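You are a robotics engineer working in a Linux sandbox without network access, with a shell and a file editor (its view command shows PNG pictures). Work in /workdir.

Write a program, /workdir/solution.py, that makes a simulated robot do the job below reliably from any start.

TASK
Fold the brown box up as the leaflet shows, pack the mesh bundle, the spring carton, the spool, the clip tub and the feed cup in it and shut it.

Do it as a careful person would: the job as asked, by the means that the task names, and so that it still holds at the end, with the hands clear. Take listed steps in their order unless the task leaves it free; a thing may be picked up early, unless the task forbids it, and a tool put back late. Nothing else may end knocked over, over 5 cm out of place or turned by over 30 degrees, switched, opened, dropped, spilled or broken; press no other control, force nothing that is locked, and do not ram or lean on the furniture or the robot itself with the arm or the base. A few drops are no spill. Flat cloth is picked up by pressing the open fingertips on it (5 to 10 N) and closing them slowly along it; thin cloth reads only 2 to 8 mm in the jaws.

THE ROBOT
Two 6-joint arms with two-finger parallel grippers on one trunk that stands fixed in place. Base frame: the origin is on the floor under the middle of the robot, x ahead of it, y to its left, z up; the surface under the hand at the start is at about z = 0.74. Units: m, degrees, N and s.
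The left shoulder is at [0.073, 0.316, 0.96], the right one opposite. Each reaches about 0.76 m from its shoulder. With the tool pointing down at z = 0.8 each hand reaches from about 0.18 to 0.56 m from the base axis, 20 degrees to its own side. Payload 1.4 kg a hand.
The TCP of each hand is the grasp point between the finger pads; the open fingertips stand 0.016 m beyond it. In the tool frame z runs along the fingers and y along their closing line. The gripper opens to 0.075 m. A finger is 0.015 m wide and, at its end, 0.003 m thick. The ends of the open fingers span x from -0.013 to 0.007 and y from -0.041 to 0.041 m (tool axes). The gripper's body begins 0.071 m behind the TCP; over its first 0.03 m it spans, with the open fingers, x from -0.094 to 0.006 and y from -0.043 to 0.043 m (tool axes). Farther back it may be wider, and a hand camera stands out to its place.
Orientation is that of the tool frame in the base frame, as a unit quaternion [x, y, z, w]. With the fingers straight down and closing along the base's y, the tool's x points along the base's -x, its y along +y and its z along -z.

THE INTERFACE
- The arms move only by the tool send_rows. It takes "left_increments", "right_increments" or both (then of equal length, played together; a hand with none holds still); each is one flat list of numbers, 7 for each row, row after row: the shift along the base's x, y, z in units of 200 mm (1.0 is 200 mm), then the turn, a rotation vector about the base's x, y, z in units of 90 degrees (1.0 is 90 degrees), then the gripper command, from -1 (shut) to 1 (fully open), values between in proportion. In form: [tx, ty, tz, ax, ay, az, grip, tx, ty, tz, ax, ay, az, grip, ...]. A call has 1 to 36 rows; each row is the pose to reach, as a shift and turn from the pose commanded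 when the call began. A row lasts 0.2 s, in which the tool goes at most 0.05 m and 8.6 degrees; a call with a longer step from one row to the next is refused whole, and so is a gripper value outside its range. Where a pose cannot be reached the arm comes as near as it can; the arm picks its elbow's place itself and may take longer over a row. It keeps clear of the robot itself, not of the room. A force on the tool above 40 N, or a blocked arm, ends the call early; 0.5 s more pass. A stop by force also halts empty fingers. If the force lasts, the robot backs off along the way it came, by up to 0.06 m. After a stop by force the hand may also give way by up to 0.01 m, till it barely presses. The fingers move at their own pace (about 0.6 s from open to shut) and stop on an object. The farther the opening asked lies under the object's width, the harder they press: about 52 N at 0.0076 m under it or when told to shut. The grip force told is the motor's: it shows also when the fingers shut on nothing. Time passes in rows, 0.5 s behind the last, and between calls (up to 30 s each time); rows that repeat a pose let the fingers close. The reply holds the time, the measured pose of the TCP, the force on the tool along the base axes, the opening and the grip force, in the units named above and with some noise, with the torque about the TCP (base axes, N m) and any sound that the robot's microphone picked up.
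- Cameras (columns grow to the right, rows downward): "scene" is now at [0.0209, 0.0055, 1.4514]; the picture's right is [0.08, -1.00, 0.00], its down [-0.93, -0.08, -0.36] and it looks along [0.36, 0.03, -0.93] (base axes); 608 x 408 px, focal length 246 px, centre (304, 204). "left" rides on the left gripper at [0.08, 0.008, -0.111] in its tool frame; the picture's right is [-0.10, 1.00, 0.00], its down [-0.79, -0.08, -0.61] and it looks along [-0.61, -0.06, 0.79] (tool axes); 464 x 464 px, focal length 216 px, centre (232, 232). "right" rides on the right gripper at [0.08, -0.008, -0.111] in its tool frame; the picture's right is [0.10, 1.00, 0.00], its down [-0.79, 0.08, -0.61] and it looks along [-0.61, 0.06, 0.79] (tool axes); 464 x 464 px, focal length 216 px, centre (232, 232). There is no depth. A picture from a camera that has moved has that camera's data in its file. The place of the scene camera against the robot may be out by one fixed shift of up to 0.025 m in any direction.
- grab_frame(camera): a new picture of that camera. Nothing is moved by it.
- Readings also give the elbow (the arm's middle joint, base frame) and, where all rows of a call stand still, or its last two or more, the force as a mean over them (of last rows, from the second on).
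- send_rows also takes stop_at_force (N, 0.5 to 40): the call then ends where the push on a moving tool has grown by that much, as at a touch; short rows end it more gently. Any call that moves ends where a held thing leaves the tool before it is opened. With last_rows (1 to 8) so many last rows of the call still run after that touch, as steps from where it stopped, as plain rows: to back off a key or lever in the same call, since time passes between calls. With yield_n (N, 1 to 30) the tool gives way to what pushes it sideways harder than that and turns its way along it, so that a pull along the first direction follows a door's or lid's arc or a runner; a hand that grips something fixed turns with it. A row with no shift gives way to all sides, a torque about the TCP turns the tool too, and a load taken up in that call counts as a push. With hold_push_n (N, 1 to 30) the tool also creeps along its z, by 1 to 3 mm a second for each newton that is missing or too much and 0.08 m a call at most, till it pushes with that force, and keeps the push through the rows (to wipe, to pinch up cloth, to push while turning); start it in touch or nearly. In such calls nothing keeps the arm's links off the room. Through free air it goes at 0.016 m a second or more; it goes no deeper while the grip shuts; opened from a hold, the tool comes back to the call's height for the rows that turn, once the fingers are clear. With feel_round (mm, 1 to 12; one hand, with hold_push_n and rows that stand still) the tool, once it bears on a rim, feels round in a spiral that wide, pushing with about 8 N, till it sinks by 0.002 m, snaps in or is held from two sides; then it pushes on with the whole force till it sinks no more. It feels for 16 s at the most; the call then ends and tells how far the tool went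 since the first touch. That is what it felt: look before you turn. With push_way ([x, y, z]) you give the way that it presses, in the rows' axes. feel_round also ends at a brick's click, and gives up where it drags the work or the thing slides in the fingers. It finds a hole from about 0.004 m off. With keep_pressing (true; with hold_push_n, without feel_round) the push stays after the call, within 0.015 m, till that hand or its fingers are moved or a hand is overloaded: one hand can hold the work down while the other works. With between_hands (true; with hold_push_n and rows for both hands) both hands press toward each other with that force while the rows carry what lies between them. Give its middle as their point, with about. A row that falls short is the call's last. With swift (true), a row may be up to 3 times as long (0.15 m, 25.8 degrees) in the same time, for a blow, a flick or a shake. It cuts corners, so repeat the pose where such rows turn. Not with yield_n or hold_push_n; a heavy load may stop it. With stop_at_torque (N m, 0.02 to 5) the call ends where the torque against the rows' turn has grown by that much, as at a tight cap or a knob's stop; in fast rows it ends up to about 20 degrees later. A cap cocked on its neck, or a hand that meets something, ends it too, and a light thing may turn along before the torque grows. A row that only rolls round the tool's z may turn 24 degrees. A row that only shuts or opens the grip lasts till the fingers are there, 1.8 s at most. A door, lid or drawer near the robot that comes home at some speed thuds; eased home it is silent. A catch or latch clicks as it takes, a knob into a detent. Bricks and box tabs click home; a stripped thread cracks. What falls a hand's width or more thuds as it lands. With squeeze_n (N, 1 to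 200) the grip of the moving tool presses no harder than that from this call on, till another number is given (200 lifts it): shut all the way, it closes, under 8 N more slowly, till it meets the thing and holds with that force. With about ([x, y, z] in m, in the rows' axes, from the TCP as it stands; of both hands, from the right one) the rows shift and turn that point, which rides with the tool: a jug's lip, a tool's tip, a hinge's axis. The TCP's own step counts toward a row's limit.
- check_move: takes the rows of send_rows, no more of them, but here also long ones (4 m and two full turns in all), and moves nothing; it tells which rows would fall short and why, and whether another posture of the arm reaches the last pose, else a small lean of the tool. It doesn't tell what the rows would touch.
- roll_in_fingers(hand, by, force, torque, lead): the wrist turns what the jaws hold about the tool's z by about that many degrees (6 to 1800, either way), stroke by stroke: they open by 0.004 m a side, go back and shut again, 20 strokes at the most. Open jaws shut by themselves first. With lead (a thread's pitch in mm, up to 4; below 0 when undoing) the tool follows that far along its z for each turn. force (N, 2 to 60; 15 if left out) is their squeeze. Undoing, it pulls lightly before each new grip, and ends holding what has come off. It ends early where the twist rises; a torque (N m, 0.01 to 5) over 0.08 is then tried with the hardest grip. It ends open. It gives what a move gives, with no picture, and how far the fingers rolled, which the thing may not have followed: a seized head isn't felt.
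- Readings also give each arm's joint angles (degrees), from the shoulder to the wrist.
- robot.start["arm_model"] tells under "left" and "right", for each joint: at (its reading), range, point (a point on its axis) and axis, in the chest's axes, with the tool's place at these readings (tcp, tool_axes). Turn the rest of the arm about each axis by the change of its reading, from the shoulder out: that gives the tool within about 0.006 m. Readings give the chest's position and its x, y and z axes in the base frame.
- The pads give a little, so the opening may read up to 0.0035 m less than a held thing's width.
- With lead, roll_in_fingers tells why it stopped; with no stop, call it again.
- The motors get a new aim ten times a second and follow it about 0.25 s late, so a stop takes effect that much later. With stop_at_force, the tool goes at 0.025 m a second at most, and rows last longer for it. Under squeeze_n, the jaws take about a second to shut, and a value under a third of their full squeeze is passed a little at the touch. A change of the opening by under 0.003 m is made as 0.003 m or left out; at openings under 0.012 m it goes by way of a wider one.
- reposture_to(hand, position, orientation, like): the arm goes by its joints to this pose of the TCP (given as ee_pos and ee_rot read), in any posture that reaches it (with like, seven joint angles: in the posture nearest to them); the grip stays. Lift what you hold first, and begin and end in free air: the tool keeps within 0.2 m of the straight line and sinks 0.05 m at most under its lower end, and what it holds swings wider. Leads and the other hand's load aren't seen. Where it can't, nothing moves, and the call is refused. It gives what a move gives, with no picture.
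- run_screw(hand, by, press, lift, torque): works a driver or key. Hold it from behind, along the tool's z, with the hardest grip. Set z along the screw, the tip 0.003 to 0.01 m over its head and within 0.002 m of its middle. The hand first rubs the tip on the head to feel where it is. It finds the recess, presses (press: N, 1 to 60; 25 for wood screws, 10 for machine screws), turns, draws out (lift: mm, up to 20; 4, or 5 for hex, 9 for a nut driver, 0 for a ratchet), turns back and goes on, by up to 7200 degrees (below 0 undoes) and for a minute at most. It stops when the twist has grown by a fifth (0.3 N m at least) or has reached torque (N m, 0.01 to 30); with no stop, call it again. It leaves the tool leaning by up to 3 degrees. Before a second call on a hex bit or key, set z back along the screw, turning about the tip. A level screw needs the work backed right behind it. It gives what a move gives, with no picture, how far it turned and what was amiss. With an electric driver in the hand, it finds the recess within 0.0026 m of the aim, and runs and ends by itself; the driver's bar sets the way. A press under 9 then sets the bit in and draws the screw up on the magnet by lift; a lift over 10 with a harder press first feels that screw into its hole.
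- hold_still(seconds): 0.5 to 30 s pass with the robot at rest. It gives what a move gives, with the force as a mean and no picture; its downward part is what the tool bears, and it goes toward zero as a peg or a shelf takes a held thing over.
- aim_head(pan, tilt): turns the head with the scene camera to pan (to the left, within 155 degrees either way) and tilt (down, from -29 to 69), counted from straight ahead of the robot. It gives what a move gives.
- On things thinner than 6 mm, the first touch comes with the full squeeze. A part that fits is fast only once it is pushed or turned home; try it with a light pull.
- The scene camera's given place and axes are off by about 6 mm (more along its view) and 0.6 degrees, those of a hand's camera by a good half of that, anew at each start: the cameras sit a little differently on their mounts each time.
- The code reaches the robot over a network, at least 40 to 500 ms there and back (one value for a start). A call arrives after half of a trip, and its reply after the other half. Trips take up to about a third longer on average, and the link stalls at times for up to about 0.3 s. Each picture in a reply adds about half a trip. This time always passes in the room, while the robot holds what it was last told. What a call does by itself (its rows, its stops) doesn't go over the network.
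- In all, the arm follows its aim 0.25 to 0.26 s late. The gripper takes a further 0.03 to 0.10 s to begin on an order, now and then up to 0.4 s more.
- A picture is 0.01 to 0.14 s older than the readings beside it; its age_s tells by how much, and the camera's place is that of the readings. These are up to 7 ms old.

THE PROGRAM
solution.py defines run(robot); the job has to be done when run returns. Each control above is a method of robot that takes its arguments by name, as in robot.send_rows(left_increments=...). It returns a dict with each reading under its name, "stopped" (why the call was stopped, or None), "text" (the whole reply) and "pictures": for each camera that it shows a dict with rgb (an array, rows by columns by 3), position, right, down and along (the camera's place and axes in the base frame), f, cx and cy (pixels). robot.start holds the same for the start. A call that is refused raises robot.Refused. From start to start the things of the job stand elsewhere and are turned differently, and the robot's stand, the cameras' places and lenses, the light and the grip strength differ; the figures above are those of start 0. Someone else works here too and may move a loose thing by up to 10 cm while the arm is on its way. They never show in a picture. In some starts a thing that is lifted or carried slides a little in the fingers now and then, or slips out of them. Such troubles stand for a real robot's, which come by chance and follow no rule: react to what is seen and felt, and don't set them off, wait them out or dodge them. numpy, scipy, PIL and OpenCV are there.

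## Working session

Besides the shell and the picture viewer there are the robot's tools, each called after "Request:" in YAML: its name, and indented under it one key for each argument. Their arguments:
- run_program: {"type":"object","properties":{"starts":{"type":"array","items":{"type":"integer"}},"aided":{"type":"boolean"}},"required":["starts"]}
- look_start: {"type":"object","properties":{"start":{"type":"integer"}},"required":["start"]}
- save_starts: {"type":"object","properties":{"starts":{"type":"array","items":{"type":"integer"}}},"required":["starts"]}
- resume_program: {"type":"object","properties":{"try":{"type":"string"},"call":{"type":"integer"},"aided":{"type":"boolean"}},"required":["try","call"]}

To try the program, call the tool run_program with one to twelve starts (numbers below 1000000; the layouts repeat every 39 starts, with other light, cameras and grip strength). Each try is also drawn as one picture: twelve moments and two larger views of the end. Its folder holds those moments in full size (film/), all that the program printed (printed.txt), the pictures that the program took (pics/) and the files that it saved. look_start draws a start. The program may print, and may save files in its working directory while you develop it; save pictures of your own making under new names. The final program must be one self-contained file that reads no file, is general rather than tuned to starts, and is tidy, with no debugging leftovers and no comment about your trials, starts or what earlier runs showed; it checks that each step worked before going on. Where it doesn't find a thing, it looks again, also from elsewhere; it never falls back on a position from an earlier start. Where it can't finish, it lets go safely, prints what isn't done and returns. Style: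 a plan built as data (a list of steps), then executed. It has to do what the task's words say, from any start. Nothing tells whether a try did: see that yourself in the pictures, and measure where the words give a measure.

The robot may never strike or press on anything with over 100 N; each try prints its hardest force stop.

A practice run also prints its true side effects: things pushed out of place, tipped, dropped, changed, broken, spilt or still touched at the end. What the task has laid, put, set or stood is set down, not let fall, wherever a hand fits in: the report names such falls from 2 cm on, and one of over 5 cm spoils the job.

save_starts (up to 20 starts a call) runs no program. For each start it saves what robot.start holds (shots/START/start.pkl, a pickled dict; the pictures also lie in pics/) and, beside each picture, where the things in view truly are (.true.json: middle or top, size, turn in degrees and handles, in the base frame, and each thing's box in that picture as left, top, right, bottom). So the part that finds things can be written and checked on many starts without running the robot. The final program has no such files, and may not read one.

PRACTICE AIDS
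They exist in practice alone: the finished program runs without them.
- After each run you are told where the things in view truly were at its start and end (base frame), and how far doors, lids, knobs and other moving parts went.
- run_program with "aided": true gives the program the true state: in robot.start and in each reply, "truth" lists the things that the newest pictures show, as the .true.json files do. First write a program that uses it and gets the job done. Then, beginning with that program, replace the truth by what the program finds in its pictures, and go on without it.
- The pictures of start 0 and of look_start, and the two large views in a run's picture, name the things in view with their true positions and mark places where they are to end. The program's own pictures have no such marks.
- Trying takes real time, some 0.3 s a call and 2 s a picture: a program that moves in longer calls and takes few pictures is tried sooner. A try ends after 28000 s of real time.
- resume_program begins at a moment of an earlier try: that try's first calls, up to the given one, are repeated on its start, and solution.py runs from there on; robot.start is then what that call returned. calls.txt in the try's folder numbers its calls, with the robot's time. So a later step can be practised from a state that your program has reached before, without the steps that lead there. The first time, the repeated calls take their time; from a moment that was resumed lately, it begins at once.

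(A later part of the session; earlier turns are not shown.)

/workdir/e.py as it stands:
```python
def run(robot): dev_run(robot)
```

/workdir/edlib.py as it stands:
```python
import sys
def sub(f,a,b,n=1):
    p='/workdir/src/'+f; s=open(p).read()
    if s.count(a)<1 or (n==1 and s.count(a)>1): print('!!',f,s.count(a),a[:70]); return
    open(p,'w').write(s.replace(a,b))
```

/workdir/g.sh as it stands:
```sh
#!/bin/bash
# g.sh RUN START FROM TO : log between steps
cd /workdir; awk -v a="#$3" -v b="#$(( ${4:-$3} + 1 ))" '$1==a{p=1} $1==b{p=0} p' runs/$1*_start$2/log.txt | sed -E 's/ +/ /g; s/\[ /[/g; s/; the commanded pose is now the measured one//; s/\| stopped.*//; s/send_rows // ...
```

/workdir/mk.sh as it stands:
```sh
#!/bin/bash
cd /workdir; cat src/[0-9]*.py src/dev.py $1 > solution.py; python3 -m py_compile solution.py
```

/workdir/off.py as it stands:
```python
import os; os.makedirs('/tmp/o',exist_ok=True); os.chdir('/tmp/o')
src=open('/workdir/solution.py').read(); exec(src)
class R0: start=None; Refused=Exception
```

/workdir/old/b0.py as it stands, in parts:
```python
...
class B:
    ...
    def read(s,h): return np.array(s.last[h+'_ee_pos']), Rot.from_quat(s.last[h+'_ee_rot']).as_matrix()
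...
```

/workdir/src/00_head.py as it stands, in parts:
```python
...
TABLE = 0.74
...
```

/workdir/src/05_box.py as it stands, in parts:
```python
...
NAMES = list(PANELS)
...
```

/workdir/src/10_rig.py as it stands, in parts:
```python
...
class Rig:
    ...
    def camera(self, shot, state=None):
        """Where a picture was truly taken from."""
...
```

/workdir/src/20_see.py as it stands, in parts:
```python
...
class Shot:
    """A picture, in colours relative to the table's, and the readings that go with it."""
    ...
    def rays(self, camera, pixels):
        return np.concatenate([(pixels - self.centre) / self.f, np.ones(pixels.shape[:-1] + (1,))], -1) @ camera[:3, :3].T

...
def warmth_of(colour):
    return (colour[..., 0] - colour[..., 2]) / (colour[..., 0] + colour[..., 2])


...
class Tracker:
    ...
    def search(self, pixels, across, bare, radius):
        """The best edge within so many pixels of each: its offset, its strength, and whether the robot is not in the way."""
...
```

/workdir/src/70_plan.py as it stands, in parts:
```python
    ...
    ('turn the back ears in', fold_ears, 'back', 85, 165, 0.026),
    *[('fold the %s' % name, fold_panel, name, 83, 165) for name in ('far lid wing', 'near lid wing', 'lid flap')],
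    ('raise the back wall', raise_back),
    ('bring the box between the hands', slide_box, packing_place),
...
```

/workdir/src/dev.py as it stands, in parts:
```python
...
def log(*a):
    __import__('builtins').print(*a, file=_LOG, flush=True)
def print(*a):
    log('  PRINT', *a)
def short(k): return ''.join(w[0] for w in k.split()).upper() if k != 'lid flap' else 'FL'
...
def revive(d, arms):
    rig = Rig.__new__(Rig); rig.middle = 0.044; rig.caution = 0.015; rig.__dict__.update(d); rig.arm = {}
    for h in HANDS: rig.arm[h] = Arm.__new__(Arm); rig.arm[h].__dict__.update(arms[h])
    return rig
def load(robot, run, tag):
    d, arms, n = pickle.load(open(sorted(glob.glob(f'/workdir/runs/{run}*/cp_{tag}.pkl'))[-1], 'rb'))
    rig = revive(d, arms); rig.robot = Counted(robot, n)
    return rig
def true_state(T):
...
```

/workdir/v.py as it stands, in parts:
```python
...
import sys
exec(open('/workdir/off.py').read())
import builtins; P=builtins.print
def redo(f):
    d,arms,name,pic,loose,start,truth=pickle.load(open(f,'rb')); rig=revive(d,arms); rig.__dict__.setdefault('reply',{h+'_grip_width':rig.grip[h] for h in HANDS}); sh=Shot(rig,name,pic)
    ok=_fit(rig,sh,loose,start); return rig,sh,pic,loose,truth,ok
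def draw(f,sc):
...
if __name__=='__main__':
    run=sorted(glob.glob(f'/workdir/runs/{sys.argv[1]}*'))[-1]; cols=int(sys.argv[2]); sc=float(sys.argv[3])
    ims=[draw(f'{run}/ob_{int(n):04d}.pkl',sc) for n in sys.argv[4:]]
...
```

```bash
cd /workdir; python3 - <<'E'
exec(open('/workdir/edlib.py').read())
sub('70_plan.py', """    *[('fold the %s' % name, fold_panel, name, 83, 165) for name in ('far lid wing', 'near lid wing', 'lid flap')],
""", """    *[('fold the %s' % name, fold_panel, name, 73, 148) for name in ('far lid wing', 'near lid wing')],
    ('fold the lid flap', fold_panel, 'lid flap', 76, 154),
""")
E
./g.sh 114 10 9 12; ./g.sh 114 4 25 32
```

```text
#9 square the blank @84 t168
 87 l 134 0.86 (523 190 187) e[7 -0 -0.1]
 101 l 98 0.98 (420 143 187) e[7 -2 0.1]
 103 l 121 0.96 (420 145 187) e[7 -1 0.1]
 115 l 94 0.96 (413 138 183) e[5 -3 -0.5]
#10 start the inner wall's crease @115 t222
 117 l 105 0.97 (416 143 183) e[8 1 -0.3] IW=0/0
 131 l 105 0.97 (416 145 183) e[8 2 -0.3] IW=13/14
 145 l 105 0.97 (415 146 183) e[8 2 -0.2] IW=19/20
#11 fold the far side up @145 t294
 147 l 88 0.85 (413 142 183) e[6 -2 -0.1] LS=-1/0
 ! 157 ['stopped in row 22 (left hand): the arm was blocked', [1, 0]] 
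 lag 157 127 23 1.0
 163 l 82 0.84 (413 140 183) e[5 -3 -0.0] LS=12/14
 ! 173 ['stopped in row 22 (left hand): the arm was blocked (hand on something outside)', [2, 0]] 
 lag 173 125 23 2.0
 179 l 80 0.89 (410 140 183) e[5 -4 0.1] LS=21/24
 191 l 73 0.95 (412 141 182) e[6 -3 -0.1] LS=36/36
 ! 195 ['stopped in row 25 (left hand): the held thing left the tool', [3, 0]] 
 202 l 67 0.96 (409 140 182) e[7 -2 -0.7] LS=76/74
 lag 209 121 23 17.0
 213 l 73 0.73 (412 139 182) e[9 -3 -1.0] LS=83/79
#12 fold the near side up @213 t453
 215 l NOFIT 34 0.85 (412 139 182) e[9 -3 -1.0] RS=0/0 LS=83/79
 216 s NOFIT 46 0.47 (412 139 182) e[9 -3 -1.0] RS=0/0 LS=83/79
 216 l NOFIT 33 0.82 (412 139 182) e[9 -3 -1.0] RS=0/0 LS=83/79
 216 l NOFIT 13 0.32 (412 139 182) e[9 -3 -1.0] RS=0/0 LS=83/79
 PRINT fold the near side up: the box is not to be made out
 220 s 209 0.98 (411 143 182) e[7 1 -0.3]
 222 l NOFIT 31 0.82 (411 143 182) e[7 0 -0.4] RS=0/0 LS=84/79
 223 s 67 0.75 (386 141 189) e[-18 -2 6.1] RS=0/0 LS=84/79
 223 l NOFIT 33 0.87 (386 141 189) e[-18 -2 6.1] RS=0/0 LS=84/79
 237 l NOFIT 29 0.88 (386 141 189) e[-14 -1 6.0] RS=0/-1 LS=84/79
 238 s NOFIT 45 0.36 (386 141 189) e[-14 -1 6.0] RS=0/-1 LS=84/79
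 238 l NOFIT 29 0.88 (386 141 189) e[-14 -1 6.0] RS=0/-1 LS=84/79
 238 l NOFIT 29 0.88 (386 141 189) e[-14 -1 6.0] RS=0/-1 LS=84/79
 PRINT fold the near side up: the box is not to be made out
 242 s 204 0.98 (405 144 183) e[5 2 -0.4]
 244 l NOFIT 30 0.86 (405 144 183) e[5 2 -0.3] RS=0/-1 LS=84/79
 245 s NOFIT 44 0.47 (405 144 183) e[5 2 -0.3] RS=0/-1 LS=84/79
 245 l NOFIT 31 0.89 (405 144 183) e[5 2 -0.3] RS=0/-1 LS=84/79
 245 l NOFIT 10 0.19 (405 144 183) e[5 2 -0.3] RS=0/-1 LS=84/79
 PRINT fold the near side up: the box is not to be made out
 249 s 208 0.98 (408 142 183) e[7 0 -0.5]
 251 l NOFIT 31 0.79 (408 142 183) e[7 1 -0.4] RS=0/-1 LS=84/79
 252 s 82 0.9 (400 140 185) e[-0 -1 2.1] RS=0/-1 LS=84/79
 252 l NOFIT 31 0.82 (400 140 185) e[-0 -1 2.1] RS=0/-1 LS=84/79
 266 l NOFIT 31 0.79 (400 140 185) e[1 -1 1.9] RS=0/10 LS=84/79
 267 s NOFIT 43 0.4 (400 140 185) e[1 -1 1.9] RS=10/10 LS=84/79
 267 l NOFIT 31 0.79 (400 140 185) e[1 -1 1.9] RS=10/10 LS=84/79
 267 l NOFIT 19 0.36 (400 140 185) e[1 -1 1.9] RS=10/10 LS=84/79
 PRINT fold the near side up: the box is not to be made out
 PRINT Not done: fold the near side up; square the blank; turn the front ears in; crease the inner wall; straighten the far side; straighten the near side; raise the fron
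#end @270 t585 pics 52
#25 raise the back wall @758 t1459
 765 l 143 0.86 (377 -134 -3) e[-2 -11 -1.0] WT=69/78 IW=108/101 FL=85/90 RBE=87/92 RLW=95/91 LS=84/88
 774 s 368 0.95 (377 -135 -3) e[-2 -11 -0.9] BW=-0/2 RS=92/88 RLW=96/91 LS=83/88
 776 l 137 0.96 (377 -133 -3) e[-2 -10 -1.3] FL=84/85 RS=92/88 RBE=88/91 RLW=95/91 LS=83/88
 785 s 368 0.95 (377 -134 -3) e[-3 -11 -0.9] WT=73/78 IW=105/101 BW=-0/2 RS=93/88 RLW=95/91 LS=82/88
 791 s 401 0.96 (376 -135 -2) e[-3 -12 -0.6] WT=70/78 IW=107/101 BW=28/34 L=6/-0 RS=93/88 LS=85/88 LLW=83/86
#26 bring the box between the hands @792 t1538
 794 r 128 0.84 (378 -139 -2) e[-1 -16 -0.3] BW=29/34 LFE=85/90
 806 r 137 0.87 (331 -31 1) e[-2 -13 -0.2] IW=97/101 BW=30/29 LFE=84/90
#27 pack the spring carton @806 t1564
 808 r spring q1.24 [351 -535] e[-10 -17] -1
 815 r 115 0.91 (331 -33 0) e[-2 -14 -0.8]
 823 r spring q1.24 [373 -67] e[0 -14] -1
#28 pack the mesh bundle @823 t1597
 826 l mesh b q1.24 [493 356] e[5 -10] -2
 830 l 203 0.98 (334 -31 0) e[1 -13 -1.0] LFE=84/90
 839 l mesh b q0.75 [303 -67] e[2 -13] 1 tilt 20
 PRINT pack the mesh bundle: the mesh bundle is not in its place
 841 s 458 0.9 (333 -31 0) e[-2 -12 -0.6] IW=105/101 FL=93/84 RLW=95/91 LFE=85/90 LLW=81/86
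 843 l mesh b q1.06 [303 -66] e[2 -12] -5 tilt 20
 850 l 207 0.98 (334 -34 1) e[-0 -13 -1.2] LFE=84/90
 859 l mesh b q1.22 [292 -66] e[-2 -12] -1
#29 pack the clip tub @859 t1667
 861 l clip t q1.21 [328 356] e[8 -7]
 867 l 107 0.86 (334 -32 1) e[-0 -11 -1.0]
 876 l clip t q1.23 [386 8] e[0 -13]
#30 pack the feed cup @876 t1698
 879 r feed c q2.42 [410 -404] e[-10 -16]
 886 r 119 0.91 (334 -35 1) e[-0 -13 -0.8] RS=92/88 LFE=84/90
 895 r feed c q2.26 [333 3] e[-1 -12]
#31 pack the spool @895 t1733
 898 l spool q1.25 [400 378] e[7 -8]
 905 l 242 0.96 (334 -36 1) e[-0 -15 -1.2] LFE=83/90 LBE=86/90
 914 l spool q1.24 [279 3] e[0 -11]
#32 shut the lid @914 t1770
 917 r 210 0.89 (332 -35 1) e[-3 -13 -0.9] RBE=97/91
 956 s 451 0.9 (333 -34 1) e[-1 -13 -1.5] WT=81/77 BW=50 L=59/56 FL=85/90
 PRINT shut the lid: the lid is not down
 957 s 446 0.9 (333 -34 1) e[-1 -13 -1.5] FL=84/90
 959 r 223 0.86 (331 -34 1) e[-3 -13 -1.0] WT=83/77 IW=109/101 RS=94/90 LFE=85/90
 989 s 417 0.89 (332 -34 0) e[-3 -12 -0.8] BW=83/86 L=89 LFE=85/90
 PRINT shut the lid: the lid is not down
 990 s 412 0.91 (332 -34 0) e[-3 -13 -0.8] IW=105/101
 992 r 321 0.87 (331 -34 1) e[-4 -13 -0.7] IW=105/101 L=85/85 RLW=88/88 LFE=85/90 LLW=82/87
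 1022 s 439 0.9 (333 -34 0) e[-2 -13 -0.8] IW=108/101 BW=50/54 L=63/59 FL=86/90 LFE=86/90 LLW=82/87
 PRINT shut the lid: the lid is not down
 1023 s 441 0.91 (333 -33 0) e[-2 -13 -0.9] IW=106/101 BW=50/54 L=63/59 FL=85/90 LLW=82/87
 1025 r 203 0.9 (332 -33 1) e[-3 -13 -0.9] IW=106/101 FL=86/90 RS=95/90 LFE=85/90
 1055 s 442 0.9 (334 -31 0) e[-4 -10 -0.7] WT=73/83 IW=110/96 BW=90/90 L=84/83 FL=86/94 LFE=84/90 LBE=85/90 LLW=89/89
 PRINT shut the lid: the lid is not down
 PRINT Not done: shut the lid
#end @1055 t2010 pics 123
```

```bash
cd /workdir; cat src/20_see.py
```

```text
# ---------------------------------------------------------------- pictures

GRIPPER = MM * np.array([(x, y, z) for x in (7, -94) for y in (-41, 41) for z in (-67, -92)])
FINGER = MM * np.array([(6, 0, 12), (-3, 0, 15), (7, 19, -62), (7, 19, -70), (7, 4, -80), (7, -2, -72), (-50, 0, -35), (-94, 0, -58)])


class Shot:
    """A picture, in colours relative to the table's, and the readings that go with it."""

    def __init__(self, rig, name, picture):
        self.name, self.f, self.centre = name, picture['f'], np.array([picture['cx'], picture['cy']]) - 0.5
        self.given = pose(picture['position'], axes(picture['along'], picture['right']))
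        self.own = np.zeros(picture['rgb'].shape[:2], 'f4')
        if name in HANDS:
            self.q, self.play = rig.q[name], rig.play[name]
            for part in [GRIPPER] + [(FINGER + Y * rig.width(name) / 2) * [1, s, 1] for s in (1, -1)]:
                cv2.fillConvexPoly(self.own, cv2.convexHull(self.project(self.given, apply(rig.read[name], part)).astype('i4')), 1)
            self.own = cv2.dilate(self.own, np.ones((15, 15)))
        self.balls = np.vstack([rig.arm[h].balls(rig.tool(h)) for h in HANDS if h != name])
        self.colour = cv2.GaussianBlur(picture['rgb'].astype('f4'), (0, 0), 0.7) + 4
        if name not in rig.white:
            rig.white[name] = self.table_colour()
        self.colour /= rig.white[name]
        self.dark = 0.22 if name in HANDS else 0.45

    def table_colour(self):
        spots = np.stack(np.meshgrid(np.arange(0.33, 0.55, 0.005), np.arange(-0.55, 0.55, 0.005), TABLE), -1).reshape(-1, 3)
        colours = self.sample(self.colour, self.project(self.given, spots[~self.hides(self.given, spots)]), 0)
        level = colours.mean(1)
        grey = (level > 65) & (level < 190) & (np.ptp(colours, axis=1) < 0.27 * level)
        if grey.sum() < 50:
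            raise Failed('the table is not in view')
        return np.median(colours[grey], 0).astype('f4')

    def project(self, camera, points):
        local = apply(inv(camera), points)
        return self.centre + self.f * local[..., :2] / np.maximum(local[..., 2:], 1e-3)

    def rays(self, camera, pixels):
        return np.concatenate([(pixels - self.centre) / self.f, np.ones(pixels.shape[:-1] + (1,))], -1) @ camera[:3, :3].T

    def hides(self, camera, points):
        """Which points lie behind an arm."""
        sights, middles = points - camera[:3, 3], self.balls[:, :3] - camera[:3, 3]
        lengths = np.linalg.norm(sights, axis=-1, keepdims=True)
        along = np.clip(sights / lengths @ middles.T, 0, lengths)
        other = ((middles ** 2).sum(1) - 2 * along * (sights / lengths @ middles.T) + along ** 2 < self.balls[:, 3] ** 2).any(-1)
        return other | (self.sample(self.own, self.project(camera, points), 0) > 0)

    def sample(self, image, pixels, outside=np.nan):
        flat = pixels.reshape(-1, pixels.shape[-2] if pixels.ndim > 2 else 1, 2).astype('f4')
        values = cv2.remap(image, flat, None, cv2.INTER_LINEAR, borderValue=(outside,) * 3)
        return values.reshape(pixels.shape[:-1] + image.shape[2:])

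    def plan_view(self, camera, centre, reach, cell, height=0.0):
        """The picture as seen from straight above on a level plane: its points and their colours."""
        steps = np.arange(-round(reach / cell), round(reach / cell) + 1) * cell
        points = np.stack(np.meshgrid(centre[0] + steps, centre[1] + steps, TABLE + height, indexing='ij'), -1)[:, :, 0]
        return points, self.sample(self.colour, self.project(camera, points))


def warmth_of(colour):
    return (colour[..., 0] - colour[..., 2]) / (colour[..., 0] + colour[..., 2])


# ---------------------------------------------------------------- seeing the box

def panel_rims():
    """Points along the rim of every panel (panel, x, y, outward x, outward y), and the rims as half planes."""
    samples, planes = [], np.zeros((len(NAMES), 7, 3))
    for k, panel in enumerate(PANELS.values()):
        for j, (a, b) in enumerate(zip(panel.corners, np.roll(panel.corners, -1, 0))):
            d, length = unit(b - a), np.linalg.norm(b - a)
            planes[k, j] = d[1], -d[0], a @ [-d[1], d[0]]
            samples += [(k, *(a + t * d), d[1], -d[0]) for t in np.arange(0.003, length - 0.0029, 0.004) if length > 0.012]
    samples = np.array(samples)
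    from_tab = np.where(samples[:, 2] < -0.176, abs(abs(samples[:, 1]) - 0.05), 1)
    samples[from_tab < 0.014, 2] -= 0.0029
    return samples[abs(from_tab - 0.016) > 0.003], planes


RIMS, RIM_PLANES = panel_rims()


def first_hit(frames, origin, rays):
    """The nearest panel on each ray, and its distance in lengths of the ray."""
    start = np.einsum('pji,pj->pi', frames[:, :3, :3], origin - frames[:, :3, 3])
    ways = rays @ frames[:, :3, :3]
    far = (CARD / 2 - start[:, 2:]) / (ways[..., 2] + 1e-12)
    spots = start[:, None, :2] + far[..., None] * ways[..., :2]
    inside = (spots @ RIM_PLANES[:, :, :2].transpose(0, 2, 1) + RIM_PLANES[:, None, :, 2]).max(-1) <= 0.0005
    far = np.where(inside & (far > 0), far, np.inf)
    return far.argmin(0), far.min(0)


class Tracker:
    """Fits the camera's pose in the box's frame, and the folds, to the edges in a picture."""

    def __init__(self, rig, shot):
        self.shot, self.box, self.edge = shot, rig.box(), rig.edge
        self.camera, self.folds = inv(self.box) @ rig.camera(shot), rig.state[FOLDS].copy()
        self.first = self.camera, self.folds.copy()
        self.slopes = slopes(lambda s: self.change(inv(rig.box(s)) @ rig.camera(shot, s), s[FOLDS]), rig.state)
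        self.floor = np.diag(np.square([0.0005] * 3 + [0.002] * 3 + [0.008] * len(self.folds)))
        self.prior = np.linalg.inv(self.slopes @ rig.cov @ self.slopes.T + np.diag(np.diag(self.floor) * (np.arange(20) < 6)))

    def change(self, camera, folds):
        return np.r_[twist_to(self.first[0], camera), folds - self.first[1]]

    def contours(self, rims, folds):
        """Those of the rim points that should show as an edge: the point on the blank, its pixel,
        the way across the edge, and whether the table lies behind it."""
        shot, camera, frames, panel = self.shot, self.camera, panel_frames(folds), rims[:, 0].astype(int)
        R = frames[panel, :3, :3]
        low, out = (R[..., :2] @ rims[:, 1:3, None])[..., 0] + frames[panel, :3, 3], (R[..., :2] @ rims[:, 3:5, None])[..., 0]
        pixels = shot.project(camera, low)
        along = shot.project(camera, low + MM * cross(out, R[..., 2])) - pixels
        across = np.c_[along[:, 1], -along[:, 0]] / (np.linalg.norm(along, axis=1, keepdims=True) + 1e-9)
        across *= np.sign(((shot.project(camera, low + MM * out) - pixels) * across).sum(1, keepdims=True))
        upper = ((shot.project(camera, low + CARD * R[..., 2]) - pixels) * across).sum(1) > 0
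        points = low + CARD * R[..., 2] * upper[:, None]
        pixels, depth = shot.project(camera, points), apply(inv(camera), points)[:, 2]
        beyond = shot.rays(camera, pixels + 2.5 * across)
        behind, far = first_hit(frames, camera[:3, 3], beyond)
        ground = apply(self.box, camera[:3, 3] + beyond * (camera[2, 3] / np.maximum(-beyond[:, 2:], 1e-3)))[:, 0] - self.edge
        bare = np.isinf(far)
        slanted = abs((frames[behind, :3, 2] * R[..., 2]).sum(1)) < 0.8
        shows = (np.where(bare, (ground > 0.012) & (ground < 0.375), slanted & (far > depth + 0.001)) & (depth > 0.03)
                 & (first_hit(frames, camera[:3, 3], shot.rays(camera, pixels - 0.5 * across))[1] > depth - 0.006)
                 & (abs(pixels - shot.centre) < shot.centre - 4).all(1) & (np.linalg.norm(along, axis=1) > 0.25 * MM * shot.f / depth)
                 & ~shot.hides(self.box @ camera, apply(self.box, points)))
        return panel[shows], np.c_[rims[:, 1:3], CARD * upper][shows], pixels[shows], across[shows], bare[shows]

    def search(self, pixels, across, bare, radius):
        """The best edge within so many pixels of each: its offset, its strength, and whether the robot is not in the way."""
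        steps = np.arange(-radius - 3, radius + 3.1, 0.5)
        line = pixels[:, None] + steps[None, :, None] * across[:, None]
        along = across[:, None, ::-1] * [1, -1] * (1 if self.shot.name == 'scene' else 2.5)
        colour = np.mean([self.shot.sample(self.shot.colour, line + k * along) for k in (-1, 0, 1)], 0)
        warmth, light = warmth_of(colour), colour.mean(2)
        within, without = warmth[:, :-12] > 0.13, warmth[:, 12:] > 0.11
        outline = np.where(within & ~without & (light[:, 12:] > self.shot.dark), (warmth[:, 4:-8] - warmth[:, 8:-4]) / 0.06, 0)
        shading = np.where(within & without, abs(np.log(light[:, 4:-8] / light[:, 8:-4])) / 0.12, 0)
        edge = np.nan_to_num(np.where(bare[:, None], outline, shading))
        k = np.clip((edge * (1 - 0.3 * abs(steps[6:-6]) / radius)).argmax(1), 1, edge.shape[1] - 2)
        a, peak, b = (edge[np.arange(len(k)), k + d] for d in (-1, 0, 1))
        middle = len(steps) // 2
        dark = (light[:, middle - 6:middle + 7:12] < self.shot.dark + 0.08) & ~(warmth[:, middle - 6:middle + 7:12] > 0.13)
        return steps[6:-6][k] + 0.5 * np.clip(0.5 * (a - b) / (a - 2 * peak + b - 1e-9), -1, 1), peak, ~dark.any(1)

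    def scan(self, name, low, high, rims):
        """Try the angles of one fold; take the one whose edges show best."""
        k, scores, angles = NAMES.index(name), [], np.radians(np.arange(low, high + 1, 2.5))
        for angle in angles:
            self.folds[k - 1] = angle
            _, _, pixels, across, bare = self.contours(rims[CARRIES[k, rims[:, 0].astype(int)]], self.folds)
            offset, peak, free = self.search(pixels, across, bare, 2.5) if len(pixels) else np.zeros((3, 0))
            scores.append((np.where(bare, 1, 0.5) * ((peak > 1) / (1 + (offset / 2) ** 2) - 0.4 * free)).sum())
        self.folds[k - 1] = angles[np.argmax(scores)] if max(scores) > 2 else self.first[1][k - 1]
        return max(scores)

    def refine(self, rims, radii):
        """Tells how many edge points fit, and their share of those that should."""
        shot, creases = self.shot, np.array([[p.crease, p.axis] for p in PANELS.values()])[1:]
        for radius in radii:
            panel, spots, pixels, across, bare = self.contours(rims, self.folds)
            if len(panel) < 10:
                return 0, 0.0
            offset, peak, free = self.search(pixels, across, bare, radius)
            target = (pixels * across).sum(1) + offset
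            for _ in range(3):
                frames = panel_frames(self.folds)
                points = (frames[panel, :3, :3] @ spots[..., None])[..., 0] + frames[panel, :3, 3]
                local = apply(inv(self.camera), points)
                miss = (shot.project(self.camera, points) * across).sum(1) - target
                pull = shot.f / local[:, 2:] * np.c_[across, -(across * local[:, :2]).sum(1) / local[:, 2]] @ self.camera[:3, :3].T
                pivots, ways = np.moveaxis(creases @ frames[1:, :3, :3].transpose(0, 2, 1), 1, 0)
                swings = (cross(ways, points[:, None] - pivots - frames[1:, :3, 3]) * pull[:, None]).sum(-1) * CARRIES[1:, panel].T
                J = np.c_[-pull, -cross(points - self.camera[:3, 3], pull), swings]
                spread = max(0.7, radius / 5) * np.where(bare, 1, 2.5)
                weight = (peak > 1) / (1 + (miss / spread) ** 2) / (1.5 * spread) ** 2
                self.info = J.T @ (J * weight[:, None])
                step = -np.linalg.solve(self.info + self.prior, J.T @ (weight * miss) + self.prior @ self.change(self.camera, self.folds))
                self.camera, self.folds = nudged(self.camera, step[:6]), self.folds + step[6:]
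        fits = (peak > 1) & (abs(miss) < 1.5) & bare
        self.last = panel, pixels, bare, fits, free, (peak > 1) & (abs(miss) < 3)
        return fits.sum(), fits.sum() / max(1, (bare & (free | fits)).sum())

    def teach(self, rig):
        """Take the fit into the running estimate."""
        one, gain = np.eye(len(self.prior)), rig.cov @ self.slopes.T
        info = np.linalg.solve(one + self.info @ self.floor, self.info)
        rig.state = rig.state + gain @ self.prior @ self.change(self.camera, self.folds)
        rig.cov = rig.cov - gain @ info @ np.linalg.solve(one + self.slopes @ gain @ info, gain.T)
        rig.cov = (rig.cov + rig.cov.T) / 2


def match_box(rig, shot, reach, yaws):
    """The box's place, near the believed one, at which it best covers the card-coloured ground."""
    cell, size, camera, best = 0.004, 95, rig.camera(shot), (0, rig.state[BOX].copy())
    points, colour = shot.plan_view(camera, rig.state[BOX], reach + size * cell, cell)
    warmth, seen = warmth_of(colour), (colour.mean(2) > 0.5) & (points[..., 0] > rig.edge)
    ground = np.where((warmth > 0.13) & (warmth < 0.5), 1, np.where((warmth < 0.13) & seen, -1, 0)).astype('f4')
    for yaw in rig.state[BOX][2] + np.radians(yaws):
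        inside, box = np.zeros((2 * size + 1,) * 2, 'u1'), flat_pose([*rig.state[BOX][:2], yaw])
        for corners in panel_corners(rig.state[FOLDS]):
            sights = apply(box, corners) - camera[:3, 3]
            shadow = camera[:3, 3] + sights * (camera[2, 3] - TABLE) / np.maximum(-sights[:, 2:], 0.01) - box[:3, 3]
            cv2.fillPoly(inside, [np.round((shadow[:, 1::-1] / cell + size) * 16).astype('i4')], 1, shift=4)
        score = cv2.matchTemplate(ground, (2.0 * inside - cv2.dilate(inside, np.ones((17, 17)))).astype('f4'), cv2.TM_CCORR)
        if score.max() > best[0]:
            row, column = np.unravel_index(score.argmax(), score.shape)
            best = score.max(), np.r_[points[row + size, column + size, :2], yaw]
    return best[1]


def fit_box(rig, shot, loose=(), start=None):
    """Learn from a picture where the box is and how it is folded; loose lists (panel, least angle, greatest angle)
    for the folds that may be anywhere in that range. Tells whether the picture fitted."""
    tracker, known = Tracker(rig, shot), np.ones(len(NAMES), bool)
    if start is not None:
        tracker.camera = inv(flat_pose(start)) @ rig.camera(shot)
    for name, _, _ in loose:
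        known &= ~CARRIES[NAMES.index(name)]
    tracker.refine(RIMS[known[RIMS[:, 0].astype(int)]], (5, 3) if shot.name == 'scene' else (14, 9, 6, 4))
    for k, (name, low, high) in enumerate(loose):
        later = CARRIES[[NAMES.index(n) for n, _, _ in loose[k + 1:] if CARRIES[NAMES.index(name), NAMES.index(n)]]].any(0)
        tracker.scan(name, low, high, RIMS[~later[RIMS[:, 0].astype(int)]])
    count, share = tracker.refine(RIMS, (3, 2, 2) if shot.name == 'scene' else (5, 3, 3))
    rig.tracker, rig.quality = tracker, (count, round(share, 2))
    if count < 40 or share < 0.6:
        return False
    tracker.teach(rig)
    return True
```

```bash
cd /workdir; ./v.py 114_start10 2 1.0 215 216 213 191
```

```text
(no output)
```

View /workdir/pics/m.png

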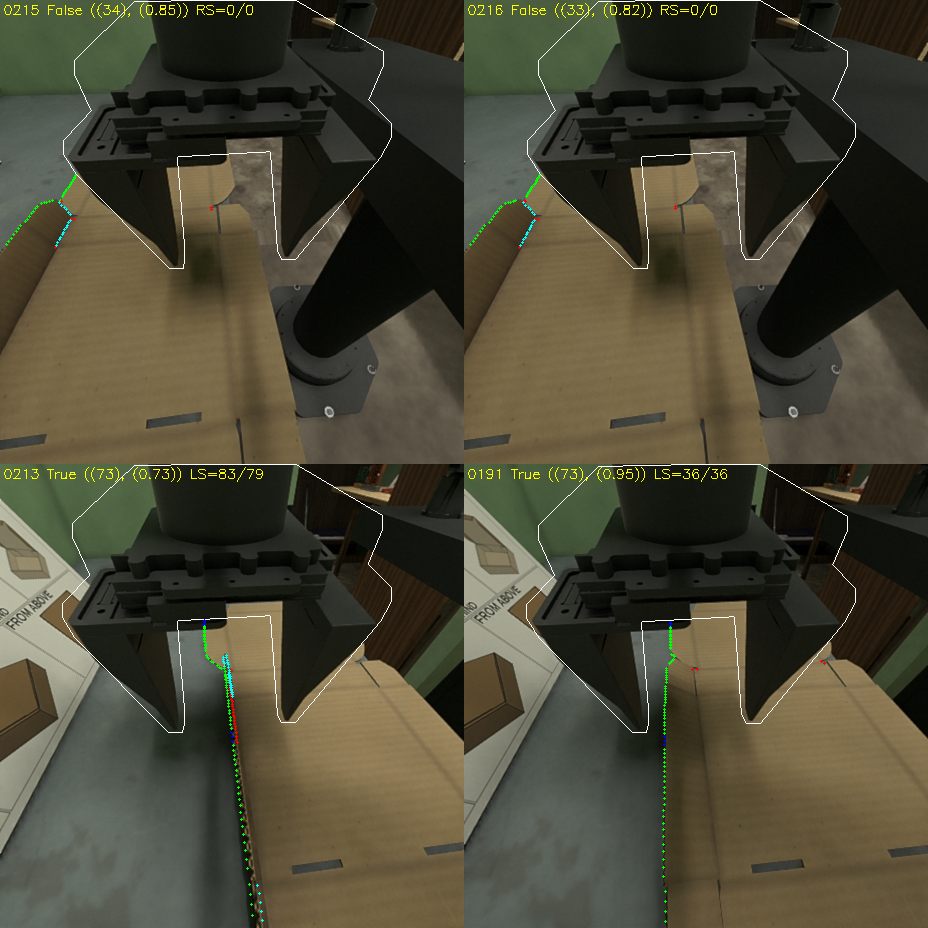

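```bash
cd /workdir; cat v.py | head -40; cat > /tmp/t.py <<'E'
exec(open('/workdir/off.py').read())
import builtins,pickle,glob
P=builtins.print
ims=[]
for f in ['114_start10/ob_0215','114_start17/ob_02*','114_start4/ob_02*','114_start28/ob_02*']:
    best=None
    for g in sorted(glob.glob('/workdir/runs/'+f+'.pkl'))[:14]:
        d,arms,name,pic,loose,start,truth=pickle.load(open(g,'rb'))
        if name=='scene': continue
        rig=revive(d,arms); shot=Shot(rig,name,pic); cam=rig.camera(shot)
        px=np.stack(np.meshgrid(np.arange(464),np.arange(464)),-1).astype(float)
        r=shot.rays(cam,px); gx=cam[0,3]+r[...,0]*(cam[2,3]-TABLE)/np.maximum(-r[...,2],1e-3)
        off=(gx<rig.edge-0.01)&(shot.own==0)&(shot.colour.mean(2)>0.4)
        if best is None or off.sum()>best[0]: best=(off.sum(),shot,pic,off,g)
    _,shot,pic,off,g=best
    c=shot.colour; w=warmth_of(c); y=(c[...,1]-c[...,2])/(c[...,1]+c[...,2])
    card=(w>0.2)&~off&(c.mean(2)>0.4)
    P(g[-28:],'card',np.round(np.percentile(w[card],[5,50,95]),3).tolist(),np.round(np.percentile(y[card],[5,50,95]),3).tolist(),'off',np.round(np.percentile(w[off],[5,50,75]),3).tolist(),np.round(np.percentile(y[off],[5,50,75]),3).tolist())
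    g3=lambda a: np.repeat(np.clip(a*255,0,255)[...,None],3,2).astype('u1')
    ims.append(np.vstack([pic['rgb'],g3(w/0.4),g3(y/0.25)]))
cv2.imwrite('/workdir/pics/m.png',cv2.resize(np.hstack(ims),None,fx=0.6,fy=0.6,interpolation=cv2.INTER_AREA)[...,::-1])
E
./mk.sh e.py; python3 /tmp/t.py
```

```text
#!/usr/bin/env python3
"""v.py RUN cols scale n... : redo fits of dumped pictures and draw them"""
import sys
exec(open('/workdir/off.py').read())
import builtins; P=builtins.print
def redo(f):
    d,arms,name,pic,loose,start,truth=pickle.load(open(f,'rb')); rig=revive(d,arms); rig.__dict__.setdefault('reply',{h+'_grip_width':rig.grip[h] for h in HANDS}); sh=Shot(rig,name,pic)
    ok=_fit(rig,sh,loose,start); return rig,sh,pic,loose,truth,ok
def draw(f,sc):
    rig,sh,pic,loose,truth,ok=redo(f); t=rig.tracker; _,ang=true_state(truth)
    im=cv2.resize(pic['rgb'][...,::-1],None,fx=sc,fy=sc,interpolation=cv2.INTER_CUBIC)
    cv2.drawContours(im,cv2.findContours(cv2.resize(sh.own,None,fx=sc,fy=sc).astype('u1'),cv2.RETR_LIST,cv2.CHAIN_APPROX_SIMPLE)[0],-1,(255,255,255),1)
    if hasattr(t,'last'):
        panel,pix,bare,fits,free,near=t.last
        for p,b,g,fr,n in zip(pix,bare,fits,free,near):
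            cv2.circle(im,tuple(np.round((p+.5)*sc-.5).astype(int)),1,(0,255,0) if g else (255,255,0) if n and not b else (255,0,255) if not b else (0,0,255) if fr else (255,0,0),-1)
    if sh.name!='scene': im=im[::-1,::-1].copy()
    txt=f"{f[-8:-4]} {ok} {rig.quality} "+' '.join(f"{short(n)}={np.degrees(t.folds[NAMES.index(n)-1]):.0f}/{ang.get(n,-99):.0f}" for n,_,_ in loose)
    cv2.putText(im,txt.replace('np.int64','').replace('np.float64',''),(3,14),0,0.45,(0,255,255),1); return im
if __name__=='__main__':
    run=sorted(glob.glob(f'/workdir/runs/{sys.argv[1]}*'))[-1]; cols=int(sys.argv[2]); sc=float(sys.argv[3])
    ims=[draw(f'{run}/ob_{int(n):04d}.pkl',sc) for n in sys.argv[4:]]
    H=max(i.shape[0] for i in ims);W=max(i.shape[1] for i in ims)
    o=np.zeros((H*(-(-len(ims)//cols)),W*min(cols,len(ims)),3),np.uint8)
    for k,i in enumerate(ims): o[H*(k//cols):H*(k//cols)+i.shape[0],W*(k%cols):W*(k%cols)+i.shape[1]]=i
    cv2.imwrite('/workdir/pics/m.png',o)
runs/114_start10/ob_0215.pkl card [0.235, 0.249, 0.294] [0.129, 0.144, 0.174] off [0.021, 0.123, 0.136] [-0.005, 0.046, 0.059]
runs/114_start17/ob_0289.pkl card [0.229, 0.244, 0.291] [0.121, 0.136, 0.19] off [0.016, 0.118, 0.125] [-0.011, 0.037, 0.042]
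/runs/114_start4/ob_0291.pkl card [0.218, 0.233, 0.299] [0.123, 0.137, 0.2] off [-0.011, 0.018, 0.076] [-0.003, 0.028, 0.045]
runs/114_start28/ob_0241.pkl card [0.234, 0.251, 0.283] [0.127, 0.143, 0.173] off [0.022, 0.119, 0.124] [0.007, 0.05, 0.055]
```

View /workdir/pics/m.png

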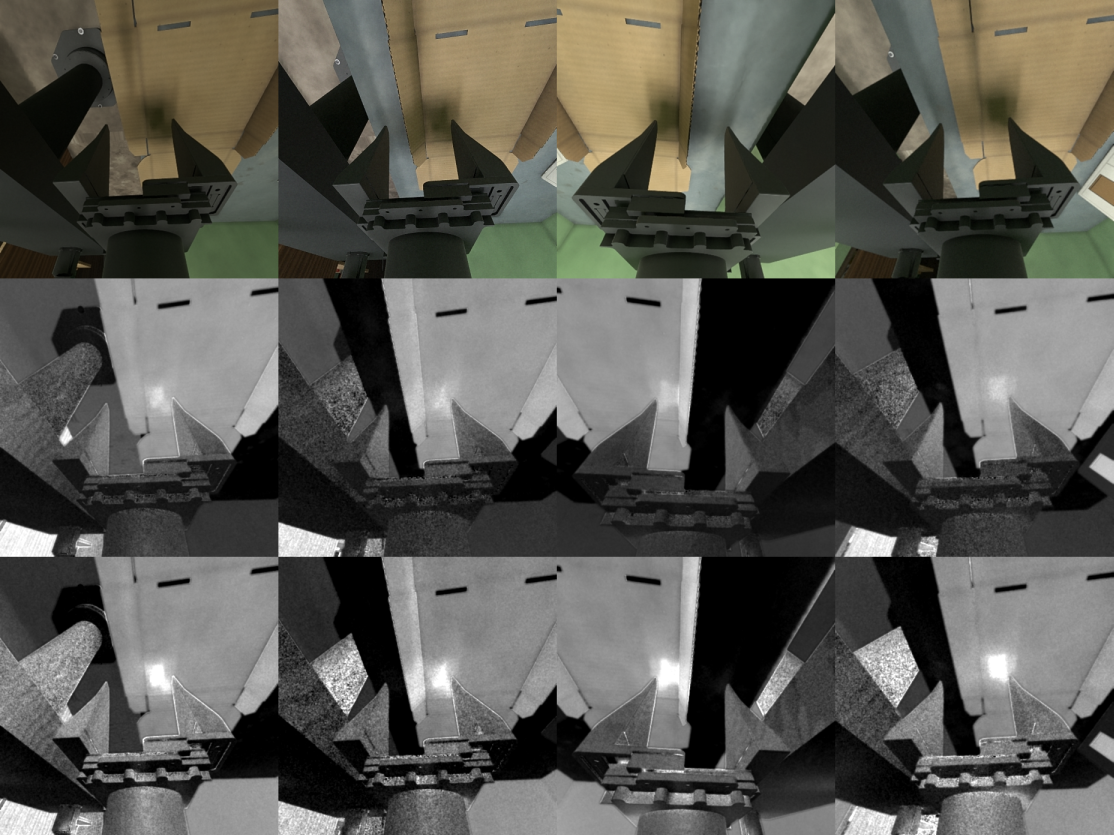

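```bash
cd /workdir; cat > ev.py <<'E'
#!/usr/bin/env python3
"""ev.py RUNGLOB : redo all box fits, print summary"""
import sys
exec(open('/workdir/v.py').read().split("if __name__")[0].split('"""',2)[2])
out=[]
for f in sorted(glob.glob(f'/workdir/runs/{sys.argv[1]}/ob_*.pkl')):
    rig,sh,pic,loose,truth,ok=redo(f); _,ang=true_state(truth)
    err=[(n,np.degrees(rig.tracker.folds[NAMES.index(n)-1])-ang[n]) for n,_,_ in loose if n in ang]
    out.append((f.split('runs/')[1],sh.name,ok,*rig.quality,err))
    if not ok or rig.quality[1]<0.7 or any(abs(e)>4.5 for _,e in err): P(f.split('runs/')[1][4:-4],sh.name[0],ok,*rig.quality,*[f'{short(n)}{e:+.0f}' for n,e in err])
E=np.array([e for o in out if o[2] for _,e in o[5]])
P(len(out),'fails',sum(not o[2] for o in out),'count',np.mean([o[3] for o in out]).round(),'share',np.mean([o[4] for o in out]).round(3),'rms',np.sqrt(np.mean(E**2)).round(2),'med',np.median(abs(E)).round(2))
E
chmod +x ev.py; ./ev.py '114*' | tail -1; python3 - <<'E'
exec(open('/workdir/edlib.py').read())
sub('20_see.py', """    return (colour[..., 0] - colour[..., 2]) / (colour[..., 0] + colour[..., 2])
""", """    return (colour[..., 0] - colour[..., 2]) / (colour[..., 0] + colour[..., 2])


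def brownness_of(colour):
    \"\"\"About 0.24 on card, 0.08 on the floor and 0 on the table.\"\"\"
    return np.minimum(warmth_of(colour), 1.8 * warmth_of(colour[..., [1, 0, 2]]))
""")
sub('20_see.py', "warmth, light = warmth_of(colour), colour.mean(2)", "warmth, light = brownness_of(colour), colour.mean(2)")
sub('20_see.py', "(ground > 0.012) & (ground < 0.375)", "(ground > -0.1) & (ground < 0.375)")
E
./mk.sh e.py; ./ev.py '114*'; grep -n warmth_of src/*.py
```

```text
301 fails 17 count 147.0 share 0.905 rms 2.91 med 1.77
start10/ob_0147 l True 96 0.64 LS-1
start10/ob_0163 l True 88 0.62 LS-2
start10/ob_0179 l True 84 0.62 LS-3
start10/ob_0191 l True 79 0.64 LS+0
start10/ob_0202 l True 72 0.62 LS+1
start10/ob_0213 l True 77 0.64 LS+1
start10/ob_0215 l True 101 0.71 RS+7
start10/ob_0216 l True 99 0.7 RS+7
start10/ob_0220 s True 231 0.68
start10/ob_0222 l True 91 0.65 RS+9
start10/ob_0223 l False 25 0.18 RS-15
start10/ob_0237 l True 90 0.76 RS+32
start10/ob_0238 l True 93 0.75 RS+25
start10/ob_0242 s True 226 0.67
start10/ob_0244 l True 88 0.64 RS+15
start10/ob_0245 l True 86 0.63 RS+14
start10/ob_0249 s True 226 0.67
start10/ob_0251 l True 92 0.68 RS+12
start10/ob_0252 l True 90 0.65 RS+12
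start10/ob_0266 l True 98 0.77 RS+13
start10/ob_0267 l True 96 0.76 RS+13
start17/ob_0419 l True 99 0.69
start17/ob_0486 l True 168 0.89 FW-5
start17/ob_0534 r True 144 0.98 LLW-5
start17/ob_0548 r True 144 0.99 LLW-5
start28/ob_0397 l True 104 0.62
start28/ob_0469 l True 129 0.91 FW-5
start28/ob_0628 r True 140 0.89 FL+11
start28/ob_0681 r True 156 0.82 FL+5
start28/ob_0714 s True 399 0.97 BW-6
start28/ob_0729 l False 76 0.46
start4/ob_0030 r True 108 0.63
start4/ob_0155 r True 120 0.9 RS-5
start4/ob_0426 r False 100 0.6
start4/ob_0427 r False 95 0.56
start4/ob_0563 l True 146 0.97 RLW-6
start4/ob_0697 l True 135 0.78 FL+13
start4/ob_0721 l True 155 0.86 FL+9
start4/ob_0735 l True 149 0.84 FL+8
start4/ob_0749 l False 41 0.28 FL-50
start4/ob_0758 l True 147 0.83 FL-5
start4/ob_0791 s True 403 0.96 BW-6
301 fails 5 count 153.0 share 0.887 rms 4.82 med 1.85
src/20_see.py:64:def warmth_of(colour):
src/20_see.py:70:    return np.minimum(warmth_of(colour), 1.8 * warmth_of(colour[..., [1, 0, 2]]))
src/20_see.py:209:    warmth, seen = warmth_of(colour), (colour.mean(2) > 0.5) & (points[..., 0] > rig.edge)
src/25_things.py:39:    pale = (abs(warmth_of(colour)) < 0.17) & (colour[..., 2] > 0.7)
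src/25_things.py:91:    top = (bare | (warmth_of(colour) > 0.13) & (colour.mean(2) > 0.9))[:, abs(y - rig.middle) < 0.45].mean(1)
```

```bash
cd /workdir; python3 - <<'E'
exec(open('/workdir/v.py').read().split("if __name__")[0].split('"""',2)[2])
L=[('10',215),('10',147),('10',220),('28',628),('28',729),('4',426),('4',697),('4',749)]
ims=[draw(f'/workdir/runs/114_start{s}/ob_{n:04d}.pkl',0.85) for s,n in L]
H=max(i.shape[0] for i in ims);W=max(i.shape[1] for i in ims)
ims=[i if i.shape[1]<400 else i[:,60:455] for i in ims];W=395
o=np.zeros((H*2,W*4,3),np.uint8)
for k,i in enumerate(ims): o[H*(k//4):H*(k//4)+i.shape[0],W*(k%4):W*(k%4)+i.shape[1]]=i
cv2.imwrite('/workdir/pics/m.png',o)
E
```

```text
(no output)
```

View /workdir/pics/m.png

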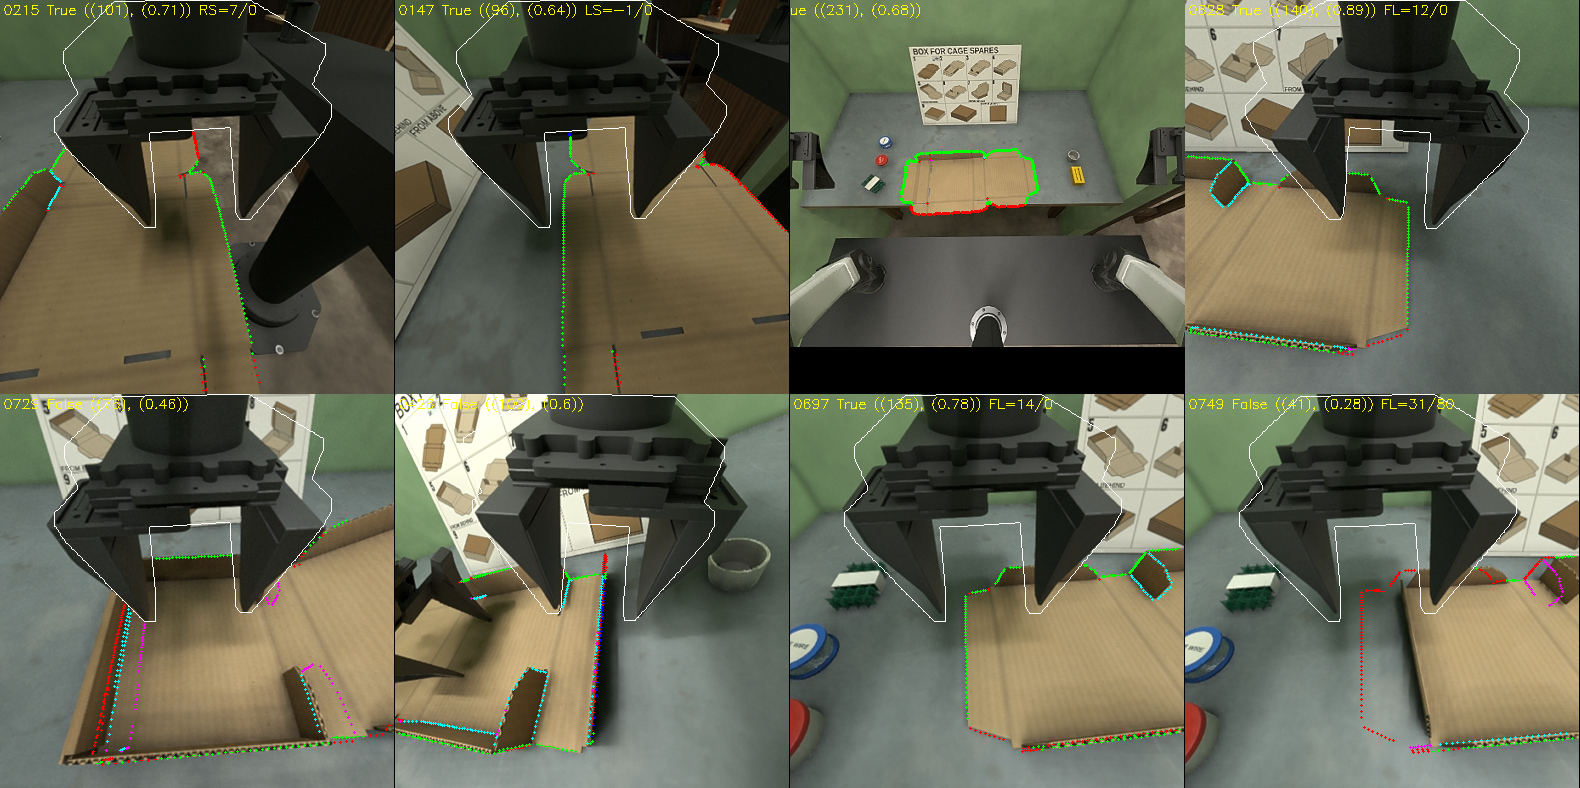

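```bash
cd /workdir; cat > seq.py <<'E'
#!/usr/bin/env python3
import sys,re,glob
for f in sorted(glob.glob(f'/workdir/runs/{sys.argv[1]}*/log.txt')):
    s=open(f).read(); print(f.split('/')[3])
    for part in s.split('\n#')[1:]:
        head=part.split('\n')[0]
        if not re.search('fold the|straighten|inner wall.s',head): continue
        keys=['IW'] if 'inner' in head else ['FL'] if 'flap' in head else ['LLW','RLW'] if 'wing' in head else ['LS','RS']
        seqs={k:re.findall(r' '+k+r'=(-?\d+/-?\d+)',part) for k in keys}
        k=max(seqs,key=lambda k:len(set(x.split('/')[1] for x in seqs[k]))*10+len(seqs[k]))
        print('  ',head.split()[0],k,' '.join(seqs[k]),'!'*part.count('   !'))
E
chmod +x seq.py; ./seq.py 114; ./seq.py 106
```

```text
114_start10
   10 IW 0/0 13/14 19/20 
   11 LS -1/0 12/14 21/24 36/36 76/74 83/79 !!!
   12 RS 0/0 0/0 0/0 0/0 0/0 0/0 0/0 0/-1 0/-1 0/-1 0/-1 0/-1 0/-1 0/-1 0/-1 0/-1 0/-1 0/-1 0/10 10/10 10/10 10/10 
114_start17
   10 IW 0/-0 10/14 17/21 31/32 
   11 LS -2/0 9/10 19/20 33/33 73/72 78/74 80/78 !!
   12 RS 2/0 19/17 29/27 51/50 47/46 78/76 84/81 !
   16 LS 68/67 79/78 
   17 RS 76/74 84/81 
   22 LLW -5/0 5/10 24/24 37/36 85/86 
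   23 RLW 3/0 4/3 20/18 34/32 86/84 
   24 FL 2/0 14/15 31/31 85/89 
114_start28
   10 IW -0/-0 11/15 19/21 30/30 
   11 LS -3/0 12/15 30/29 68/66 76/76 81/80 
   12 RS 5/0 21/16 34/30 64/61 79/76 85/82 
   16 LS 74/73 79/79 !
   17 RS 77/74 85/82 
   22 LLW -0/0 15/16 32/31 65/65 85/86 
   23 RLW -1/1 19/16 33/31 85/83 
   24 FL 12/0 24/15 31/23 38/36 88/83 
114_start4
   10 IW 0/-0 11/14 24/25 
   11 RS -3/0 11/15 28/30 39/38 76/75 81/79 85/82 !!
   12 LS 6/0 18/13 31/27 68/65 80/77 84/82 
   16 RS 76/75 83/82 
   17 LS 77/75 85/82 
   22 RLW -6/0 16/16 28/27 38/37 82/85 90/91 
   23 LLW 1/0 20/18 35/32 35/33 54/52 89/87 !
   24 FL 10/0 20/14 39/30 30/80 81/80 80/80 85/90 !
106_start0
   22 LLW -4/0 11/16 31/31 74/75 87/88 
   23 RLW -1/1 14/15 32/30 91/89 
   24 FL 4/1 18/16 32/31 84/90 
```

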